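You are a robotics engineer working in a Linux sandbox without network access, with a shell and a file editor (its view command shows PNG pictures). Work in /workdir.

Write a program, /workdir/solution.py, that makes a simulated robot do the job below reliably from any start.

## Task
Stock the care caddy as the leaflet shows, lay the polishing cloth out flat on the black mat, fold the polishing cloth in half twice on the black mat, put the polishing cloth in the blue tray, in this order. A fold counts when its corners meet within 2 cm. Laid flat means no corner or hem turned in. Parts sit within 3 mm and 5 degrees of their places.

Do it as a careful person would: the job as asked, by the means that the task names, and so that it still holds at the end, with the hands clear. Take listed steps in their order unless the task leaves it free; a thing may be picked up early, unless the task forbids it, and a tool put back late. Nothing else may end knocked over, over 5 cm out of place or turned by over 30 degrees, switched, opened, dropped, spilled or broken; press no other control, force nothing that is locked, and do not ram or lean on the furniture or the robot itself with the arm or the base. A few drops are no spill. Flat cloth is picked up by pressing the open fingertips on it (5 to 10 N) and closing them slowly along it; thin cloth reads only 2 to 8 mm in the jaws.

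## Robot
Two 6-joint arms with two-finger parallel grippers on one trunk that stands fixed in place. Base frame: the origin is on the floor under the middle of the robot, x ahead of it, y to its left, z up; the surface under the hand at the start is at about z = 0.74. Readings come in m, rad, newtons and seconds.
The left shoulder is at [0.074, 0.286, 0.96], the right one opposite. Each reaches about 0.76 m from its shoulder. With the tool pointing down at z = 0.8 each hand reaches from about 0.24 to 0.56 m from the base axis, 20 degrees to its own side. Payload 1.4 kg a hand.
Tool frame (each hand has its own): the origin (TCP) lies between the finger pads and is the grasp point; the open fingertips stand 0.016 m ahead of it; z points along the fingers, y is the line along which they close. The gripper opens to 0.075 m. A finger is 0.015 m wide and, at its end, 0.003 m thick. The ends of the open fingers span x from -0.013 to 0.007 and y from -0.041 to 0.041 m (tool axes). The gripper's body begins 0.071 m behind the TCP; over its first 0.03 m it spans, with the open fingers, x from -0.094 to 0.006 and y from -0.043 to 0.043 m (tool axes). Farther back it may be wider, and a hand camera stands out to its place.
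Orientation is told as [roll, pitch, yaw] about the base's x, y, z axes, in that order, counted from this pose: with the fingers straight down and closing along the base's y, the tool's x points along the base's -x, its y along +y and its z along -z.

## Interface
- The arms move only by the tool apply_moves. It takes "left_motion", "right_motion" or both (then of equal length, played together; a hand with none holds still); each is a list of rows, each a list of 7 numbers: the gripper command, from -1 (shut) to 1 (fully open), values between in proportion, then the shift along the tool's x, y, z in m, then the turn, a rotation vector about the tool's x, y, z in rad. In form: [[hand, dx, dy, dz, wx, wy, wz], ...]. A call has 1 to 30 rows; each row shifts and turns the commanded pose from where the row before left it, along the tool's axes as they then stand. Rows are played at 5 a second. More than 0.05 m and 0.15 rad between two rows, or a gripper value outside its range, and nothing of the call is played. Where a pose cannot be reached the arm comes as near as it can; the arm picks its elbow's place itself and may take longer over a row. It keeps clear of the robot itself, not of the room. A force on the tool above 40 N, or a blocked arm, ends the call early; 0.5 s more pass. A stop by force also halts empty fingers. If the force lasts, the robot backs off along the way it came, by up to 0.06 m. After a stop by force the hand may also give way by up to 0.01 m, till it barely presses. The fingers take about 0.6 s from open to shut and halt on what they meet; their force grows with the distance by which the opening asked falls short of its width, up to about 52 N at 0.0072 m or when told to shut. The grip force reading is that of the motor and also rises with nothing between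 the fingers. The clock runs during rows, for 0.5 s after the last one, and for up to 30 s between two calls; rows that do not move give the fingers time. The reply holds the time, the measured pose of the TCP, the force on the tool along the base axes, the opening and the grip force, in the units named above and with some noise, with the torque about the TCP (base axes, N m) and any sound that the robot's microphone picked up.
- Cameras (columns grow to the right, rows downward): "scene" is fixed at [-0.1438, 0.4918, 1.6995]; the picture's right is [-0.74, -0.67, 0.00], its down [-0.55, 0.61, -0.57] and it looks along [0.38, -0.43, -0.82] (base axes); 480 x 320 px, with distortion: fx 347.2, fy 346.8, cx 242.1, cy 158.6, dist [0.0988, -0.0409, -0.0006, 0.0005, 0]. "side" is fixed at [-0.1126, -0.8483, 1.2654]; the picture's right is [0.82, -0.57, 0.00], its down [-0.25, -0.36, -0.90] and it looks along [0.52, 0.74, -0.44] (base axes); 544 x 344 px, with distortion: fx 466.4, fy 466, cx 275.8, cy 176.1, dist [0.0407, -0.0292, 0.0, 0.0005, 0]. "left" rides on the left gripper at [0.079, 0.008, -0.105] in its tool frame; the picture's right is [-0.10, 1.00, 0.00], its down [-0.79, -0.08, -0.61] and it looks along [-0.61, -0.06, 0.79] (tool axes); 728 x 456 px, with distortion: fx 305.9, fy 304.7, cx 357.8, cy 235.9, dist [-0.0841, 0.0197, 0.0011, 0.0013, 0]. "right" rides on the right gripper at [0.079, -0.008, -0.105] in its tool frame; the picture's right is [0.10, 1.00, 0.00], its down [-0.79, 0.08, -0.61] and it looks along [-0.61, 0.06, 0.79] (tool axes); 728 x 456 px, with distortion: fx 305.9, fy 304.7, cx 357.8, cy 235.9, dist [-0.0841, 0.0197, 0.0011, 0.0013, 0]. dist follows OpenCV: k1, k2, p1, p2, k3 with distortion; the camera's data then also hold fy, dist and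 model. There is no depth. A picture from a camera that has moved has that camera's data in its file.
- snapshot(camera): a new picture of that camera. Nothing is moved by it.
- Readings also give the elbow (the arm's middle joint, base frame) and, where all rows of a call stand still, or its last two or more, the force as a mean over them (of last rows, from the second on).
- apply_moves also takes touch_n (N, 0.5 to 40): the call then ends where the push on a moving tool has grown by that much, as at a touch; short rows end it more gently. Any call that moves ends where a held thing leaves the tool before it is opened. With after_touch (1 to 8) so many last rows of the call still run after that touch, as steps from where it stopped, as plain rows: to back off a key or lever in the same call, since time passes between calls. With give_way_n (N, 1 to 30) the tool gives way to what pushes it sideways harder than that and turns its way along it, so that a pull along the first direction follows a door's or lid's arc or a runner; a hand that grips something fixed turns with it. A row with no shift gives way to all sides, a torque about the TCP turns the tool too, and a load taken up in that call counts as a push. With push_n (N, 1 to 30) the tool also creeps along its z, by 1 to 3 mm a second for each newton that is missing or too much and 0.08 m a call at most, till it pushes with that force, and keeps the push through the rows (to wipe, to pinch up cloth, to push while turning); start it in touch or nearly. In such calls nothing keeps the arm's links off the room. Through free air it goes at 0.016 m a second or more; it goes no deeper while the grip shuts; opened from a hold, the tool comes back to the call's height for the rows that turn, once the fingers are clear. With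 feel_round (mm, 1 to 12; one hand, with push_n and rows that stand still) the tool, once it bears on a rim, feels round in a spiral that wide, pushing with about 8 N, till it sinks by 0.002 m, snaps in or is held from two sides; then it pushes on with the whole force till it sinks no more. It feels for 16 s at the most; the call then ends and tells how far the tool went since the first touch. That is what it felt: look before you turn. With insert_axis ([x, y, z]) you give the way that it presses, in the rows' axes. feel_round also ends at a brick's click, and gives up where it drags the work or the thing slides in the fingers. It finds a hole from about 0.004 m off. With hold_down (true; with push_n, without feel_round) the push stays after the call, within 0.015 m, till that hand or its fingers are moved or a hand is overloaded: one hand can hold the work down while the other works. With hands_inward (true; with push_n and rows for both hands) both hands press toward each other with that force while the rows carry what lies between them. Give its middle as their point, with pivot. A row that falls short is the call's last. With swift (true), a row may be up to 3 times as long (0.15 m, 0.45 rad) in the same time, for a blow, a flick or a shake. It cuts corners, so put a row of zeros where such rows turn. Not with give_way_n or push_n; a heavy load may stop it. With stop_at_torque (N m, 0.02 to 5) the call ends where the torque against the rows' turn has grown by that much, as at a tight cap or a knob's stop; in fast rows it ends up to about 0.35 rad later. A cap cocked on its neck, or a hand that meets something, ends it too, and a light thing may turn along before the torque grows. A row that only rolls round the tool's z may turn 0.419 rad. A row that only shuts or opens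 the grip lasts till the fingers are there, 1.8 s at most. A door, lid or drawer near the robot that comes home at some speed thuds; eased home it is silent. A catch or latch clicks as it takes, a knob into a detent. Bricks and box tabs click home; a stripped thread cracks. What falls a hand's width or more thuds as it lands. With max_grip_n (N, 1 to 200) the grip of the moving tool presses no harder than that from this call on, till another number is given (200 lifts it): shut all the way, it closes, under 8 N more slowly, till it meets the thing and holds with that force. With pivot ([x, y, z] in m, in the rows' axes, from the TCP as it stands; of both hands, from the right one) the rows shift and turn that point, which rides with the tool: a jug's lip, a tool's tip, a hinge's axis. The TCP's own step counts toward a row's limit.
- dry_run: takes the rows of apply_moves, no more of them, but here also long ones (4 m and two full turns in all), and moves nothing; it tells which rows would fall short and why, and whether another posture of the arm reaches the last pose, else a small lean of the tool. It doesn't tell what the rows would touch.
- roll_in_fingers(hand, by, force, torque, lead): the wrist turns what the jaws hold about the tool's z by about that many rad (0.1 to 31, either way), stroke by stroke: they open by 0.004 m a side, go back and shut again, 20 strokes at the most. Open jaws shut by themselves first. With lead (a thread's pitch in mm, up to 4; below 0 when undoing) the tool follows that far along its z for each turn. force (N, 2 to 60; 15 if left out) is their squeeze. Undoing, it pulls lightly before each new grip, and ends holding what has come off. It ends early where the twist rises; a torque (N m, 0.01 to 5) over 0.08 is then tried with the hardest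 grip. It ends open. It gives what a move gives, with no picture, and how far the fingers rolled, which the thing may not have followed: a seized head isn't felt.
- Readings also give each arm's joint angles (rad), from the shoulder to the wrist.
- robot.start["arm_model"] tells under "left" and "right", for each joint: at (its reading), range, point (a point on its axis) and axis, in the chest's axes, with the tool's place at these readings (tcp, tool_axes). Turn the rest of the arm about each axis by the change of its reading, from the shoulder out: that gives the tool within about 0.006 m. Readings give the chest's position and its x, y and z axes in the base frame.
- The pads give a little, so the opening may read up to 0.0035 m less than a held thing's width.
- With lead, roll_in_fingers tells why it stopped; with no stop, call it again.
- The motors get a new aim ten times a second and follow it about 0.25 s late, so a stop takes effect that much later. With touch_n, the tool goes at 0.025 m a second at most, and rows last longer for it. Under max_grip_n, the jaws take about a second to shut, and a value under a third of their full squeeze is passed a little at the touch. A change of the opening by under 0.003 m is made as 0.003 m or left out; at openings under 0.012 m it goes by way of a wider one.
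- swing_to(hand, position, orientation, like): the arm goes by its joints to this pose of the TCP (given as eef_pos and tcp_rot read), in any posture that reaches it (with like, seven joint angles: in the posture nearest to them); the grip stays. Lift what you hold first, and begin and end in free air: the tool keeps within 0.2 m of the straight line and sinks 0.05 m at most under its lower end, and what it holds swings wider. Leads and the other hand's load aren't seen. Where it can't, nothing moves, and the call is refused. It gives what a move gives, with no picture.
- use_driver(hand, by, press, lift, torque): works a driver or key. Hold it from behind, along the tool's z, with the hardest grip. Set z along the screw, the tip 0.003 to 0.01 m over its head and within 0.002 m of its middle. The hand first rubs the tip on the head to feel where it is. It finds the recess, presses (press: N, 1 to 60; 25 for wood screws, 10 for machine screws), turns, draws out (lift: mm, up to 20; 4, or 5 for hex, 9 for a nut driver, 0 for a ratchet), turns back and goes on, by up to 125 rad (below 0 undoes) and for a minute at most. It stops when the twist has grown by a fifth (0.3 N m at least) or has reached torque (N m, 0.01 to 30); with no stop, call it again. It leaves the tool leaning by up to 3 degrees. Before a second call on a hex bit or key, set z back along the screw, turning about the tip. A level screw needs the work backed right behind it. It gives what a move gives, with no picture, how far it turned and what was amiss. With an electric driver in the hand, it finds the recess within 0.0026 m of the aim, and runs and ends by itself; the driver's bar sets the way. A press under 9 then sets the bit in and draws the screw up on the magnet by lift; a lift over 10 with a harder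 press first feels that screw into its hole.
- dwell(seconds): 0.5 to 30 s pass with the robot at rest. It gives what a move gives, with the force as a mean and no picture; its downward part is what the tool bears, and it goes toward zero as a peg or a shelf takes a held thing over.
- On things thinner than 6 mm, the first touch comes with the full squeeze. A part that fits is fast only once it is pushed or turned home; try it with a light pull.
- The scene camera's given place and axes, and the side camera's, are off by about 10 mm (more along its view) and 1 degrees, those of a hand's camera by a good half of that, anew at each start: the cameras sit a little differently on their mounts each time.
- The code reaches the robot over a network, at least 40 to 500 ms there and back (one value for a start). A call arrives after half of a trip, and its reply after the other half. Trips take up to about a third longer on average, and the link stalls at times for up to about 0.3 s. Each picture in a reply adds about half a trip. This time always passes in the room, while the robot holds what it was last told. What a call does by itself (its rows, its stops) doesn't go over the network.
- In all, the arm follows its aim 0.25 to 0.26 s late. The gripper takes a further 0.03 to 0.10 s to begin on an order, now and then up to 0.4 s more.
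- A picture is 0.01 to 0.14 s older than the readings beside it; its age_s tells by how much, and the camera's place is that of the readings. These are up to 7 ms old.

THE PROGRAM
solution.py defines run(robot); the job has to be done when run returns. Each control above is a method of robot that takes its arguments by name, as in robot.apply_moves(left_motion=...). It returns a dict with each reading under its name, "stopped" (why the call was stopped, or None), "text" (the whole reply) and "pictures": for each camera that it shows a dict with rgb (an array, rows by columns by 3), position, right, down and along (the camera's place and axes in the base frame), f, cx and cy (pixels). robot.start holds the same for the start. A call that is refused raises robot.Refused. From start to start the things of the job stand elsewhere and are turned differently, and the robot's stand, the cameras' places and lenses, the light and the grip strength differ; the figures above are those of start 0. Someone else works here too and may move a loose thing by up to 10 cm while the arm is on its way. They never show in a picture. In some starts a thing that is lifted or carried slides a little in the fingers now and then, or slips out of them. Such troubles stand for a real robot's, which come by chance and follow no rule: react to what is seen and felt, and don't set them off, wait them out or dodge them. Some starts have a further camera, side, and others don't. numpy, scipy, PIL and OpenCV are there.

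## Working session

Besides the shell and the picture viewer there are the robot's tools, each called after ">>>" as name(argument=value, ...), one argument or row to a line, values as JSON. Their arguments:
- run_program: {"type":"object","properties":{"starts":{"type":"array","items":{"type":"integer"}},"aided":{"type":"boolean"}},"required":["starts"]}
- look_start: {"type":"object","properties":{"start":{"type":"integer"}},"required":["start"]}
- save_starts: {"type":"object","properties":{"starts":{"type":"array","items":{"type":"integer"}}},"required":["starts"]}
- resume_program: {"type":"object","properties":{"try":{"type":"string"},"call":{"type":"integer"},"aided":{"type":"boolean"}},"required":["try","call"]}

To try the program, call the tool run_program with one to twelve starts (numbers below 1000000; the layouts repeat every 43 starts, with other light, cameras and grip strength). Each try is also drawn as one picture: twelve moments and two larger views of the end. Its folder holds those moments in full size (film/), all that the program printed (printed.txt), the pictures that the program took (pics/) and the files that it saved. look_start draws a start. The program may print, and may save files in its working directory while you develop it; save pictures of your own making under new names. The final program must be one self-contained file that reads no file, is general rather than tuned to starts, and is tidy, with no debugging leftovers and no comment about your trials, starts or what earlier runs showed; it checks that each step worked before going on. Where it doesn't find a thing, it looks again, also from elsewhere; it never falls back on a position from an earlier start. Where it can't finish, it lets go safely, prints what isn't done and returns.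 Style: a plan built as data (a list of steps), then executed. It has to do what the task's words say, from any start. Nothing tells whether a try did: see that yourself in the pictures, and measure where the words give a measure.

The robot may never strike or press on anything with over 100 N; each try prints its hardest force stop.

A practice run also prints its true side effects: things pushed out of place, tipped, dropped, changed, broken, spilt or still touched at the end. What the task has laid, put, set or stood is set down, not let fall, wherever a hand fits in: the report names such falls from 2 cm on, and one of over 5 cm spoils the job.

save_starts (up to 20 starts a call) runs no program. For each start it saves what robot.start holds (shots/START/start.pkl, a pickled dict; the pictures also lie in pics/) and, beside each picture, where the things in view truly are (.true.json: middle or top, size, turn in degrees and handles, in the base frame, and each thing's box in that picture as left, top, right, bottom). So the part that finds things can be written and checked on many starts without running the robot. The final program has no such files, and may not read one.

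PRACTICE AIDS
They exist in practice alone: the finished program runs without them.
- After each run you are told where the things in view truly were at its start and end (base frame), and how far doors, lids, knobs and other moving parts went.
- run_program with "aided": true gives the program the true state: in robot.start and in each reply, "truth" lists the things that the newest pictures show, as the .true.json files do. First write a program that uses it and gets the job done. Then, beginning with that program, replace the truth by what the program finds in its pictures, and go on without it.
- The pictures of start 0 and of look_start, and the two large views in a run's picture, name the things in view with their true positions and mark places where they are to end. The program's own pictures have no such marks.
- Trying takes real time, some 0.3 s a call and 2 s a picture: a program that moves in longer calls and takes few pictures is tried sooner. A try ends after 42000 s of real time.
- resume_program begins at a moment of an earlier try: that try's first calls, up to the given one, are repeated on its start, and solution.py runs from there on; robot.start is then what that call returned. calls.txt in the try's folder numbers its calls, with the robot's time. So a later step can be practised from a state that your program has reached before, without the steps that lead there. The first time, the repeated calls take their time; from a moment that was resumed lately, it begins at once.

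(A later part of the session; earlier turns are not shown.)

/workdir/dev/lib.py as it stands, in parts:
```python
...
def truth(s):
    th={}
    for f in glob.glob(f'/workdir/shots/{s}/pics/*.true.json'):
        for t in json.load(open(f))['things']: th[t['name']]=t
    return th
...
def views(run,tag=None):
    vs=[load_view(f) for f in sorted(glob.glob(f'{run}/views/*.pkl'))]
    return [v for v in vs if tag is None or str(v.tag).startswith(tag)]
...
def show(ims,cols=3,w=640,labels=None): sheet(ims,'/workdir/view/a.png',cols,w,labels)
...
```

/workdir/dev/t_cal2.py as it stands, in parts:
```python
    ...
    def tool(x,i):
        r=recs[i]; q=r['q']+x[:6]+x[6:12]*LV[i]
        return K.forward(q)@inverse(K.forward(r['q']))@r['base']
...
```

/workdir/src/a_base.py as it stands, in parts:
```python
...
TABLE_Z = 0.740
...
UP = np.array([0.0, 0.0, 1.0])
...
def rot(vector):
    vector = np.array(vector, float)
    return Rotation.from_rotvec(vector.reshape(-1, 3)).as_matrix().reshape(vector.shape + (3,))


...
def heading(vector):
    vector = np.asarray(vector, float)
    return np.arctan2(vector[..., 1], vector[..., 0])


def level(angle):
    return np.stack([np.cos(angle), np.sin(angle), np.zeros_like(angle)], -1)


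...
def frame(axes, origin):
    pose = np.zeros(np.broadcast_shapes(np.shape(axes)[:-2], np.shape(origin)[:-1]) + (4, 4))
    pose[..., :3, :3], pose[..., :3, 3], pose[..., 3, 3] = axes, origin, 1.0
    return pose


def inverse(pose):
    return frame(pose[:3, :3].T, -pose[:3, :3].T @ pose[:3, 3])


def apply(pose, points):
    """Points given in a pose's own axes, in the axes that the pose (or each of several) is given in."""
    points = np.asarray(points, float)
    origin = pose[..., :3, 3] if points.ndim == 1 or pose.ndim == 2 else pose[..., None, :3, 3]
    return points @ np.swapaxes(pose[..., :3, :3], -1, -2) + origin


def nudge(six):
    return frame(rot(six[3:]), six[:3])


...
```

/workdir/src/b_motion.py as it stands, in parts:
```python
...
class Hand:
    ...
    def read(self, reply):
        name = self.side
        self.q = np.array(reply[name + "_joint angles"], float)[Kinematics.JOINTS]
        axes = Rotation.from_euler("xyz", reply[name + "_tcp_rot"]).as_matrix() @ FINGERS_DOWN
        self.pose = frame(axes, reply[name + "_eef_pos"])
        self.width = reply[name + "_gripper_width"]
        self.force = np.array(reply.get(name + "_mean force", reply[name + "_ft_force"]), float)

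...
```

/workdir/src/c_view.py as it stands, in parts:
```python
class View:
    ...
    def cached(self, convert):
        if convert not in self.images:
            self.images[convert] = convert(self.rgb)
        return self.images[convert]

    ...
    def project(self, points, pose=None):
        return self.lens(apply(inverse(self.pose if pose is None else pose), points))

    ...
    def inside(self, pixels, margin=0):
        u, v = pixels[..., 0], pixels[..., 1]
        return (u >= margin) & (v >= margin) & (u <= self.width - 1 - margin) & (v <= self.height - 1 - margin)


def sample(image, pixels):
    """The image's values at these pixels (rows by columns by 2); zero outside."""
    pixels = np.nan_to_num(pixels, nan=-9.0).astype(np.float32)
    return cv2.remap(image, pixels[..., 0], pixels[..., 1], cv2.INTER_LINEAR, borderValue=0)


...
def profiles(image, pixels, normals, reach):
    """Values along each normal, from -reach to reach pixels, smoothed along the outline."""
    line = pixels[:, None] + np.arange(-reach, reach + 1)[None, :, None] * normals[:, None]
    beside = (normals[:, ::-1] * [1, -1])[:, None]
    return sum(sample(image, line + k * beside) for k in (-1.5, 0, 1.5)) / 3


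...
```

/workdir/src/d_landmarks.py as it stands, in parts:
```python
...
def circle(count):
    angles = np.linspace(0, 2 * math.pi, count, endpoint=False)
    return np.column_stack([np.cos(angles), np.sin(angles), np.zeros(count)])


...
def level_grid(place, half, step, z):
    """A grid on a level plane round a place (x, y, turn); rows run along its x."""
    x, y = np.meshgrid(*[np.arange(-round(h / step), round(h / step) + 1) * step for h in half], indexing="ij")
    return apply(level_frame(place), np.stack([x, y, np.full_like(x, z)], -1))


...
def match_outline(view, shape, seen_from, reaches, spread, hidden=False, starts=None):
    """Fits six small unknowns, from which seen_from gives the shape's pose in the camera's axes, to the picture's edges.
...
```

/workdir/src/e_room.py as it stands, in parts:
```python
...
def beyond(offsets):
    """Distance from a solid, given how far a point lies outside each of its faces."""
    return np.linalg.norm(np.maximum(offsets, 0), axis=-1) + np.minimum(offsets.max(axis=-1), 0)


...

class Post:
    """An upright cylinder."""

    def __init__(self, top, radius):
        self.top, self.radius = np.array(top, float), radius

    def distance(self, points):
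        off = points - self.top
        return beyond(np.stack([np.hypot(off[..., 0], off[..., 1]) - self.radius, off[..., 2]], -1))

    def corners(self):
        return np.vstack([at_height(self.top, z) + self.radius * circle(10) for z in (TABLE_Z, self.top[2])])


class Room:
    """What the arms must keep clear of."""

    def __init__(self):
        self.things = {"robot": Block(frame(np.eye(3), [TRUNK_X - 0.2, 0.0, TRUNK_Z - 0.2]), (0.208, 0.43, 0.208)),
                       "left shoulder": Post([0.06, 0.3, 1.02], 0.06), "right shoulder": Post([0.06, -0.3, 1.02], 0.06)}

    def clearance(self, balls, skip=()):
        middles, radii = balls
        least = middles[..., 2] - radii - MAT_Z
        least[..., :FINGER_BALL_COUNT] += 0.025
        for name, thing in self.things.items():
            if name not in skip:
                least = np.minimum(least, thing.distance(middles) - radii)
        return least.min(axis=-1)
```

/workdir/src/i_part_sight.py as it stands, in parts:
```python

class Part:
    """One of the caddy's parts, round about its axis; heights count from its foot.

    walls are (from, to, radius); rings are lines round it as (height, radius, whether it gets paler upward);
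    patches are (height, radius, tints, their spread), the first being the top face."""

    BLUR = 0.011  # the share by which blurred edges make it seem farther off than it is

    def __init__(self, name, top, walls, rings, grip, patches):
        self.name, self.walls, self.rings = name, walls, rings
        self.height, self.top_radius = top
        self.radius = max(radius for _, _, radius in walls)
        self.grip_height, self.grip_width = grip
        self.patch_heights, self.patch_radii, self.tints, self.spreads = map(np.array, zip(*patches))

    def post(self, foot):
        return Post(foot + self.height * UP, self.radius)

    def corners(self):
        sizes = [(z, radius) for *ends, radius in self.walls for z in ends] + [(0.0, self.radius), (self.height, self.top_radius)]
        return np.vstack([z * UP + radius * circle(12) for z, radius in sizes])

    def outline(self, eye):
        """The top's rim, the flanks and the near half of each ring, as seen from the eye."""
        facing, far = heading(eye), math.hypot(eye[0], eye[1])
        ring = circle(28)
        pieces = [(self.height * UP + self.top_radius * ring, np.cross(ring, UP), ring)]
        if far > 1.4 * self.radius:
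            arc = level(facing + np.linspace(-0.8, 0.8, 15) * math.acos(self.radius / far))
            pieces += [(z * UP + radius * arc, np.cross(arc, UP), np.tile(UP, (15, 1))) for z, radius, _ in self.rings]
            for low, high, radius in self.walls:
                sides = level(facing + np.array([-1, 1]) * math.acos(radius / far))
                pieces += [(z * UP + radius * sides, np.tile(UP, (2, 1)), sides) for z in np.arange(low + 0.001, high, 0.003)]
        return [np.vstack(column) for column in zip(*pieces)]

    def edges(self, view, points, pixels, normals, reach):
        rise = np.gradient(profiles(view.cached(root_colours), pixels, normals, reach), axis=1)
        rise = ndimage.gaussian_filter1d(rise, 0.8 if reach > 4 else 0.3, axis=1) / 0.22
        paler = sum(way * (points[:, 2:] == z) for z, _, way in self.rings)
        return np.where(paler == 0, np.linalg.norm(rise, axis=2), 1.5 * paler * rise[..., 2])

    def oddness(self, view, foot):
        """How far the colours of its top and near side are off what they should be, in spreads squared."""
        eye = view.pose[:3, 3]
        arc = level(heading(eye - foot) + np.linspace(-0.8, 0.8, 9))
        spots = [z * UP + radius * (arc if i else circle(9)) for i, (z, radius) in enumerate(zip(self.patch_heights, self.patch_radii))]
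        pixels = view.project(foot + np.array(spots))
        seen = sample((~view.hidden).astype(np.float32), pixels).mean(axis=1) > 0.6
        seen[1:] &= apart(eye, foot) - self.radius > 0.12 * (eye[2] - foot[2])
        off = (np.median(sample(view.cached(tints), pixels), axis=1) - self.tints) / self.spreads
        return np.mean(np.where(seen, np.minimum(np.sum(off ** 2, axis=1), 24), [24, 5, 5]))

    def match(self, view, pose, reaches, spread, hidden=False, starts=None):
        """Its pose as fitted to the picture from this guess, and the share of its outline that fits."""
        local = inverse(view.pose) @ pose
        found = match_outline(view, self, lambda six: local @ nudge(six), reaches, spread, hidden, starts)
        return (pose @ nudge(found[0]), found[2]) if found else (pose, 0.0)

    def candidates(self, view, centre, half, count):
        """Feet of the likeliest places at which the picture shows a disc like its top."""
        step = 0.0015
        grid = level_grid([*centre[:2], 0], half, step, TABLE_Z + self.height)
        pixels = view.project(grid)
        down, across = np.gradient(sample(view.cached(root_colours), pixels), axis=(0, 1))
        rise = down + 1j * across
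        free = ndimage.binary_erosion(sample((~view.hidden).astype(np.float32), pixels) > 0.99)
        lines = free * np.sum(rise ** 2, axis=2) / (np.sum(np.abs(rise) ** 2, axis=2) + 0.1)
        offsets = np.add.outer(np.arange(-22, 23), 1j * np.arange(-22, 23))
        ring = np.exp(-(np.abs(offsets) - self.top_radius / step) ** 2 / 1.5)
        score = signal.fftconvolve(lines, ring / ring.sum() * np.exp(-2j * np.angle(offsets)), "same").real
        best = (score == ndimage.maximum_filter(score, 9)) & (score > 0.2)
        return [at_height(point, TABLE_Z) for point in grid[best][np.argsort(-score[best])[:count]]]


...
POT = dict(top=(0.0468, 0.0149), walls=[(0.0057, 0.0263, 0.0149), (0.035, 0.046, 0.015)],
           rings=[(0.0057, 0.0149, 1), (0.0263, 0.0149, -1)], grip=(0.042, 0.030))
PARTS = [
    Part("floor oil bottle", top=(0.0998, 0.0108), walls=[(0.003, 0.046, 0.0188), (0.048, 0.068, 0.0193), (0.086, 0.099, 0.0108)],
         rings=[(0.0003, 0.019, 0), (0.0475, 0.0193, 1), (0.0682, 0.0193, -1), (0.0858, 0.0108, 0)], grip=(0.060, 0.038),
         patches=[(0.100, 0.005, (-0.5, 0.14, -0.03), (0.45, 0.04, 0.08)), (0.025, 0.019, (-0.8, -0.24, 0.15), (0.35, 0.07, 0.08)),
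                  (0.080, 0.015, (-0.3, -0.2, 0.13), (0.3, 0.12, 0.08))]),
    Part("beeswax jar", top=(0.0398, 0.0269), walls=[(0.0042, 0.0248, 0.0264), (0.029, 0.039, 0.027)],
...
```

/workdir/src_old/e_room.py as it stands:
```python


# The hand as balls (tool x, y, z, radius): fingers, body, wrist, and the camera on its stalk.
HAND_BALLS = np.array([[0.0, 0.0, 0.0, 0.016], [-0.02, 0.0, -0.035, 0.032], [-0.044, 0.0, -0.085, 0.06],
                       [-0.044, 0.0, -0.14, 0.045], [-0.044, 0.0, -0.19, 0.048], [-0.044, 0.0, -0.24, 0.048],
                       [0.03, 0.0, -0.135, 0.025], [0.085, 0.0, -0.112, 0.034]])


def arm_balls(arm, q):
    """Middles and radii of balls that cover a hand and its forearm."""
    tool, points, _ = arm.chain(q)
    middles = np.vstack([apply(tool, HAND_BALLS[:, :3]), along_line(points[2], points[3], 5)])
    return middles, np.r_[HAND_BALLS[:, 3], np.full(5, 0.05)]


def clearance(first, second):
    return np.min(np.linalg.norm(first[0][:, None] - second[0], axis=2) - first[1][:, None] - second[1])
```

View /workdir/view/a.png

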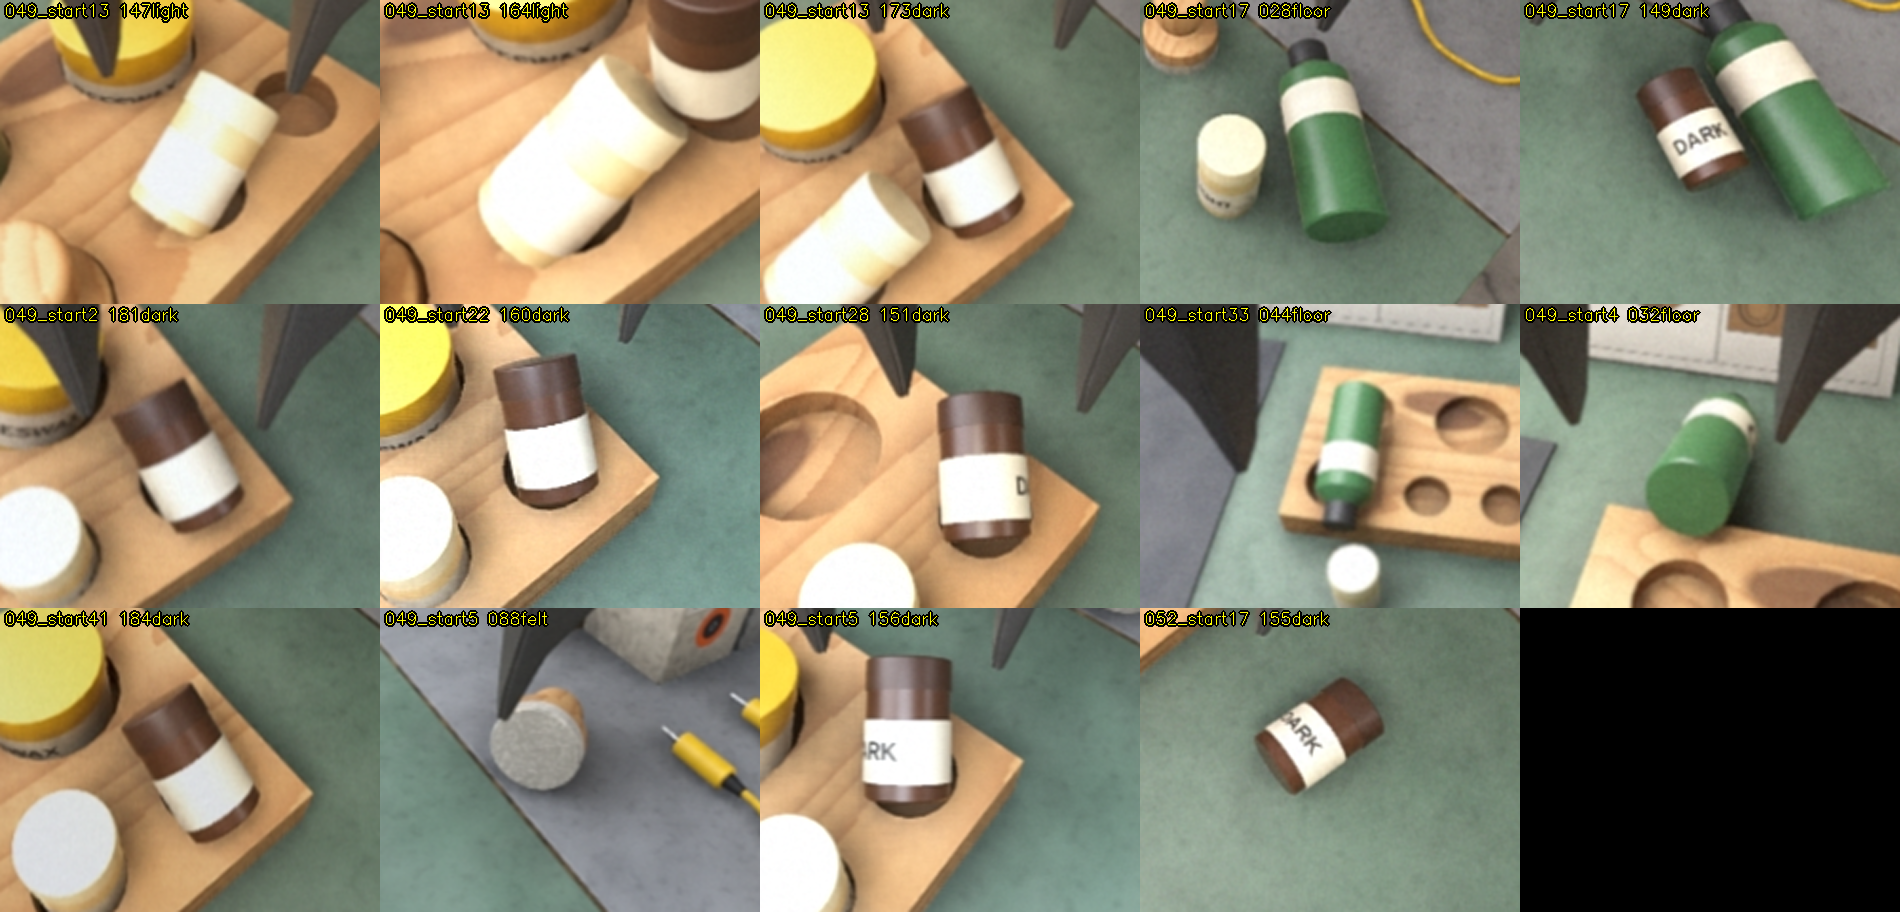

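```bash
cd /workdir; cp -r src /workdir/bak_src_052; python3 - <<'E'
import re
p='src/i_part_sight.py'; s=open(p).read()
a=s.index('class Part:'); b=s.index('    def candidates(')
s=s[:a]+'''class Part:
    """One of the caddy's parts, round about its axis; heights count from its foot.

    walls are (from, to, radius); rings are lines round it as (height, radius, whether it gets paler upward);
    patches are (height, radius, tints, their spread), the first being the top face."""

    BLUR = 0.011  # the share by which blurred edges make it seem farther off than it is

    def __init__(self, name, top, walls, rings, grip, patches):
        self.name, self.walls, self.rings = name, walls, rings
        self.height, self.top_radius = top
        self.radius = max(radius for _, _, radius in walls)
        self.grip_height, self.grip_width = grip
        self.patch_heights, self.patch_radii, self.tints, self.spreads = map(np.array, zip(*patches))
        self.profile = np.array(sorted([(z, radius) for *ends, radius in walls for z in ends] + [ring[:2] for ring in rings] + [top]))

    def post(self, pose):
        return Post(pose, self.radius, self.height)

    def corners(self):
        return np.vstack([z * UP + radius * circle(12) for z, radius in [(0.0, self.radius), *self.profile]])

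    def shows(self, points, eye, margin):
        """Which of these points it does not hide from the eye itself."""
        ways = (eye - points) / np.linalg.norm(eye - points, axis=1, keepdims=True)
        on_ray = points + np.multiply.outer([0.003, 0.007, 0.012, 0.02, 0.03, 0.045, 0.07], ways)
        radii = np.interp(on_ray[..., 2], *self.profile.T, left=-1, right=-1)
        return np.all(np.hypot(on_ray[..., 0], on_ray[..., 1]) > radii + margin, axis=0)

    def outline(self, eye):
        """The top's rim, the rings and the flanks, as far as the eye sees them."""
        facing, far = heading(eye), math.hypot(eye[0], eye[1])
        ring = circle(36)
        pieces = [(self.height * UP + self.top_radius * ring, np.cross(ring, UP), ring, 0.0)]
        pieces += [(z * UP + radius * ring, np.cross(ring, UP), np.tile(UP, (36, 1)), 0.0005) for z, radius, _ in self.rings]
        for low, high, radius in self.walls:
            if far > 1.4 * radius:
                sides = level(facing + np.array([-1, 1]) * math.acos(radius / far))
                pieces += [(z * UP + radius * sides, np.tile(UP, (2, 1)), sides, -0.001) for z in np.arange(low + 0.001, high, 0.003)]
        points, tangents, outward = [np.vstack(column) for column in list(zip(*pieces))[:3]]
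        shown = self.shows(points, eye, np.concatenate([np.full(len(piece[0]), piece[3]) for piece in pieces]))
        return points[shown], tangents[shown], outward[shown]

    def edges(self, view, points, pixels, normals, reach):
        rise = np.gradient(profiles(view.cached(root_colours), pixels, normals, reach), axis=1)
        rise = ndimage.gaussian_filter1d(rise, 0.8 if reach > 4 else 0.3, axis=1) / 0.22
        paler = sum(way * (points[:, 2:] == z) for z, _, way in self.rings)
        return np.where(paler == 0, np.linalg.norm(rise, axis=2), 1.5 * paler * rise[..., 2])

    def oddness(self, view, poses, count=9):
        """How far the colours of its top and near side are off what they should be at each pose, in spreads squared."""
        eye = np.einsum("nji,nj->ni", poses[:, :3, :3], view.pose[:3, 3] - poses[:, :3, 3])
        arc = level(heading(eye)[:, None] + 1.8 * (np.arange(count) - count // 2) / count)
        spots = [z * UP + radius * (arc if i else 0 * arc + circle(count))
                 for i, (z, radius) in enumerate(zip(self.patch_heights, self.patch_radii))]
        pixels = view.project(apply(poses, np.concatenate(spots, axis=1)))
        free = sample((~view.hidden).astype(np.float32), pixels).reshape(len(poses), -1, count).mean(axis=2) > 0.6
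        facing = np.tile(np.hypot(eye[:, :1], eye[:, 1:2]) - self.radius > 0.12 * np.abs(eye[:, 2:]), len(spots))
        facing[:, 0] = eye[:, 2] - self.height > 0.35 * np.linalg.norm(eye, axis=1)
        colours = np.median(sample(view.cached(tints), pixels).reshape(len(poses), -1, count, 3), axis=2)
        turned = (1 - poses[:, 2:3, 2:3].clip(0, 1)) * self.TURNING
        odd = np.minimum(np.sum(((colours - self.tints) / (self.spreads + turned)) ** 2, axis=2), 24)
        return np.mean(np.where(facing, np.where(free, odd, [24] + [8] * (len(spots) - 1)), 5), axis=1)

    def contrast(self, view, poses):
        """How well its flanks stand out from what is beside them at each pose, from 0 to 1."""
        eye = np.einsum("nji,nj->ni", poses[:, :3, :3], view.pose[:3, 3] - poses[:, :3, 3])
        sides = level(heading(eye)[:, None] + [-math.pi / 2, math.pi / 2])
        heights = np.linspace(0.1, 0.9, 5) * self.height
        inner, outer = [sample(view.cached(root_colours), view.project(apply(poses, np.concatenate(
            [z * UP + (np.interp(z, *self.profile.T) + by) * sides for z in heights], axis=1)))) for by in (-0.005, 0.005)]
        return np.minimum(np.linalg.norm(inner - outer, axis=2) / 2.5, 1).mean(axis=1)

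    def match(self, view, pose, reaches, spread, hidden=False, starts=None):
        """Its pose as fitted to the picture from this guess, and the share of its outline that fits."""
        middle = frame(np.eye(3), self.height / 2 * UP)
        local = inverse(view.pose) @ pose @ middle
        found = match_outline(view, self, lambda six: local @ nudge(six) @ inverse(middle), reaches, spread, hidden, starts)
        return (pose @ middle @ nudge(found[0]) @ inverse(middle), found[2]) if found else (pose, 0.0)

    def tumbled(self, view, centre, half):
        """The best score and pose with which the picture shows it near this point, however it may lie."""
        middles = level_grid([*centre[:2], 0], (half, half), 0.005, 0.765).reshape(-1, 3)
        middles = middles[sample((~view.hidden).astype(np.float32), view.project(middles)[None])[0] > 0.5]
        tries = []
        for tilt in np.radians([0, 30, 60, 85, 110] if len(middles) else []):
            for axes in rot(tilt * circle(max(1, round(20 * math.sin(tilt))))):
                poses = frame(axes, middles - self.height / 2 * axes[:, 2])
                poses = poses[np.argsort(self.oddness(view, poses, 1))[:300]]
                costs = self.oddness(view, poses) - 12 * self.contrast(view, poses)
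                tries += [(costs[i], poses[i]) for i in np.argsort(costs)[:2]]
        best = (0.0, None)
        for _, pose in sorted(tries, key=lambda t: t[0])[:16]:
            pose, share = self.match(view, pose, (8, 6, 4, 3, 2), [0.008] * 3 + [0.25, 0.25, 0.001])
            if abs(apply(pose, self.corners())[:, 2].min() - TABLE_Z - 0.012) < 0.025:
                best = max(best, (share - self.oddness(view, pose[None])[0] / 25, pose), key=lambda b: b[0])
        return best

'''+s[b:]
s=s.replace('''seem farther off than it is
''','''seem farther off than it is
    TURNING = np.array([0.3, 0.06, 0.08])  # how much more its tints vary when it lies on its side
''')
s=s.replace("rings=[(0.0057, 0.0149, 1), (0.0263, 0.0149, -1)]","rings=[(0.0003, 0.0146, 0), (0.0057, 0.0149, 1), (0.0263, 0.0149, -1)]")
open(p,'w').write(s)
p='src/e_room.py'; s=open(p).read()
a=s.index('class Post:'); b=s.index('class Room:')
s=s[:a]+'''class Post:
    """A cylinder that stands on this pose."""

    def __init__(self, pose, radius, height):
        self.pose, self.radius, self.height = pose, radius, height

    def distance(self, points):
        x, y, z = np.moveaxis(apply(inverse(self.pose), points), -1, 0)
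        return beyond(np.stack([np.hypot(x, y) - self.radius, np.abs(z - self.height / 2) - self.height / 2], -1))


'''+s[b:]
s=s.replace('''"left shoulder": Post([0.06, 0.3, 1.02], 0.06), "right shoulder": Post([0.06, -0.3, 1.02], 0.06)}''','''"left shoulder": Post(standing([0.06, 0.3, 0.72]), 0.06, 0.3),
                       "right shoulder": Post(standing([0.06, -0.3, 0.72]), 0.06, 0.3)}''')
open(p,'w').write(s)
p='src/a_base.py'; s=open(p).read()
s=s.replace('''def inverse(pose):''','''def standing(point):
    return frame(np.eye(3), point)


def inverse(pose):''')
open(p,'w').write(s)
E
grep -n "corners()" src/*.py dev/x_*.py | cut -c1-140
cat > dev/t_tumble.py <<'E'
from lib import *
import time
ims=[];labs=[]
for r in sorted(sum([glob.glob(f'runs/{a}') for a in sys.argv[1:]],[])):
    seen={}
    for v in views(r):
        for p in PARTS:
            t=v.truth.get(p.name)
            if t and t['tilt']>25 and np.linalg.norm(np.array(t['centre'])-v.tool[:3,3])>0.06:
                px=v.project(np.array(t['centre']))
                if v.inside(px,30) and not v.hidden[int(px[1]),int(px[0])]:
                    key=(p.name,tuple(np.round(t['centre'],2))); seen[key]=seen.get(key,0)+1
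                    if seen[key] not in (1,3): continue
                    t0=time.time(); s,P=p.tumbled(v,t['centre'],0.2); dt=time.time()-t0
                    im=v.rgb[...,::-1].copy()
                    if P is not None:
                        for q in v.project(apply(P,p.outline(apply(inverse(P),v.pose[:3,3]))[0])): cv2.circle(im,tuple(np.round(q).astype(int)),0,(0,0,255),1)
                        print(r[5:],v.name[:3],p.name[:5],round(s,2),((apply(P,p.height/2*UP)-t['centre'])*1000).round(),round(math.degrees(math.acos(P[2,2]))),t['tilt'],'odd',p.oddness(v,P[None]).round(1),round(dt,1))
                    else: print(r[5:],v.name[:3],p.name[:5],'none')
                    ims.append(cv2.getRectSubPix(im,(160,130),tuple(map(float,px)))[::-1,::-1].copy()); labs.append(r[5:]+' '+v.name[:3]+p.name[:5])
show(ims,7,270,labs)
E
./py dev/t_tumble.py '049_start*' '052_start17'
```

```text
src/g_cloth_sight.py:21:            hidden = np.any([view.hidden] + [view.covered_by(thing.corners(), 4) for thing in things], axis=0)
src/i_part_sight.py:98:            if abs(apply(pose, self.corners())[:, 2].min() - TABLE_Z - 0.012) < 0.025:
src/j_stocking.py:34:        return np.any([view.hidden] + [view.covered_by(part.post(foot).corners(), 3) for part, foot in self.feet.items(
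src/j_stocking.py:182:        return self.see_caddy(view, self.masked(view) | view.covered_by(apply(view.tool @ self.held, part.corners()), 
src/j_stocking.py:238:        fix = self.see_caddy(view, self.masked(view) | view.covered_by(part.post(foot).corners(), 3))
dev/x_cloth2.py:2:def corners(): return np.array(TR()['own_corners'])
dev/x_cloth2.py:4:    k = corners(); say(t, 'L', tips_of(c.pose('left')), c.hands['left'].width, 'R', tips_of(c.pose('right')), c.hands['rig
dev/x_cloth2.py:36:        k = corners(); p = k[i] + 0.018*unit(tips_of(c.pose(other(side))) - k[i]); G = air_pose(c, side, p)
dev/x_cloth2.py:47:    k = corners(); mid = np.array(TR()['centre']); p = k[1] + 0.025*unit((mid-k[1])*[1,1,0])
dev/x_cloth2.py:57:            k = corners(); held = int(np.argmin(np.linalg.norm(k[:,:2] - (m[:2] + 0.17*unit([-0.6, sg*0.8])), axis=1)))
dev/x_cloth2.py:76:    i = int(np.argmin(corners()[:,2])); air_grasp(c, 'right', i)
dev/x_cloth2.py:81:    k = corners(); order = np.argsort(-k[:,2]); j = min(order[1:3], key=lambda j: np.linalg.norm(k[j,:2]-L.arm.base))
dev/x_cloth3.py:2:def corners(): return np.array(TR()['own_corners'])
dev/x_cloth3.py:4:    k = corners(); say(t, 'L', tips_of(c.pose('left')), c.hands['left'].width, 'R', tips_of(c.pose('right')), c.hands['rig
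dev/x_cloth3.py:94:    k = corners(); mid = np.array(TR()['centre'])
dev/x_cloth3.py:103:        k = corners(); tips = f.tips()
dev/x_cloth4.py:3:    k = corners(); tips = f.tips()
dev/x_cloth4.py:20:    m = c.mat.place; k = corners(); mid = np.array(TR()['centre'])
dev/x_cloth5.py:3:    k = corners(); tips = f.tips()
dev/x_cloth5.py:32:        k = corners(); acts = []
dev/x_common.py:2:def corners(): return np.array(TR()['own_corners'])
dev/x_common.py:4:    k = corners(); say(t, 'L', c.tips('left'), c.hands['left'].width, 'R', c.tips('right'), c.hands['right'].width, 'K', s
dev/x_f.py:24:    ends = {s: p[np.argsort(p[:, 0])] for s, p in ends.items()}; k = corners()
dev/x_f.py:38:        pts = seen_corners(h, c.look(s), ends[s]); say(s, 'hover seen', legs(c, s, pts, along), 'true', legs(c, s, corners()[i
dev/x_f.py:42:        pts = seen_corners(h, c.look(s), ends[s]); say(s, 'down seen', legs(c, s, pts, along), 'true', legs(c, s, corners()[id
dev/x_f.py:45:        pts = seen_corners(h, c.look(s), ends[s] + np.outer([1, -1], W/2*along)); say(s, 'shut seen', legs(c, s, pts, along), 
dev/x_f.py:67:        tag(t); f = h.footprint([c.look(s)], p, 0.22); E = strip_ends(f, p, e, along); d = (E - c.tips(s)); k = corners() - c.
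dev/x_fold1.py:12:    k = corners()
dev/x_fold1.py:17:    k = corners(); D = np.linalg.norm(k[:, None, :2]-k[None, :, :2], axis=2)
dev/x_fold2.py:10:    k = corners(); D = np.linalg.norm(k[:, None, :2]-k[None, :, :2], axis=2)
dev/x_fold2.py:24:    say('double', [(round(t.cost, 2), round(math.degrees(t.yaw))) for t in best], points, corners().tolist())
dev/x_fold2.py:34:    say('scoop', hand.width, 'K-tips', ((corners()-c.tips(s))*1000).round(0).tolist())
dev/x_fold2.py:47:    if np.sort(np.linalg.norm(corners()-c.tips(s), axis=1))[1] > 0.05 or np.sort(corners()[:, 2][np.argsort(np.linalg.norm
dev/x_fold2.py:53:    c.move({s: poses[4:]}, speed=0.13); tag('x held'); c.look(s); meet('held'); say('K-tips', ((corners()-c.tips(s))*1000)
dev/x_fold3.py:10:    k = corners(); D = np.linalg.norm(k[:, None, :2]-k[None, :, :2], axis=2)
dev/x_g.py:3:    k = corners().mean(0); inw = unit((np.array(TR()['centre']) - k)*[1, 1, 0])
dev/x_iron.py:9:    k = corners(); inw = unit((k[(i+2) % 4] - k[i])*[1, 1, 0]); s = 'left' if k[i, 1] > h.middle[1] else 'right'
dev/x_iron.py:22:    s, inw, pose = at_corner(c, h, i, depth, False); o = other_side(s); k = corners(); p = at_height(k[(i+2) % 4] - 0.1*inw
dev/x_lib.py:10:    k = corners(); D = np.linalg.norm(k[:, None, :2]-k[None, :, :2], axis=2)
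049_start13 147 light 0.44 [193.   6. -22.] 58 59 odd [3.6] 0.7
049_start13 152 light 0.43 [ 31.  10. -19.] 80 59 odd [0.6] 0.6
049_start13 164 light 0.36 [ 26.  84. -14.] 52 58 odd [1.9] 0.6
049_start13 173 light 0.33 [198.  44. -23.] 57 63 odd [2.5] 0.7
049_start13 173 dark  0.43 [-5. -4. -3.] 61 56 odd [4.1] 0.7
049_start17 028 floor 0.37 [ 7. -2.  9.] 106 90 odd [1.8] 0.8
049_start17 032 floor 0.74 [10. -3.  0.] 90 90 odd [2.] 0.8
049_start17 149 dark  0.72 [11. -5.  0.] 89 89 odd [2.2] 0.8
049_start17 153 dark  0.85 [10. -5. -2.] 89 89 odd [2.2] 1.1
049_start2 181 dark  0.6 [ 3.  3. -2.] 61 58 odd [3.3] 0.9
049_start22 160 dark  0.46 [15. -2. -4.] 52 50 odd [3.8] 0.9
049_start28 151 dark  0.51 [-12.  -4.  -2.] 70 67 odd [4.1] 0.9
049_start33 044 floor 0.79 [  3. -13.  -4.] 99 98 odd [2.4] 1.0
049_start33 084 floor 0.77 [  4. -11.  -4.] 99 98 odd [2.5] 1.2
049_start4 032 floor 0.33 [-11.   2.  -1.] 117 113 odd [2.] 0.9
049_start4 048 floor 0.25 [-15.   8.  -9.] 88 113 odd [2.1] 0.9
049_start41 184 dark  0.25 [ 84. 106. -15.] 54 58 odd [1.2] 0.9
049_start5 088 felt  0.26 [ 20. 151.  12.] 57 105 odd [1.2] 0.7
049_start5 092 felt  0.25 [ 38. 157.   8.] 68 105 odd [1.7] 0.7
049_start5 156 dark  0.64 [19. -1. -1.] 61 61 odd [3.9] 0.7
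052_start17 155 dark  0.74 [11. -3.  1.] 88 89 odd [2.3] 0.8
052_start17 159 dark  0.79 [11. -5. -5.] 88 89 odd [2.3] 0.8
```

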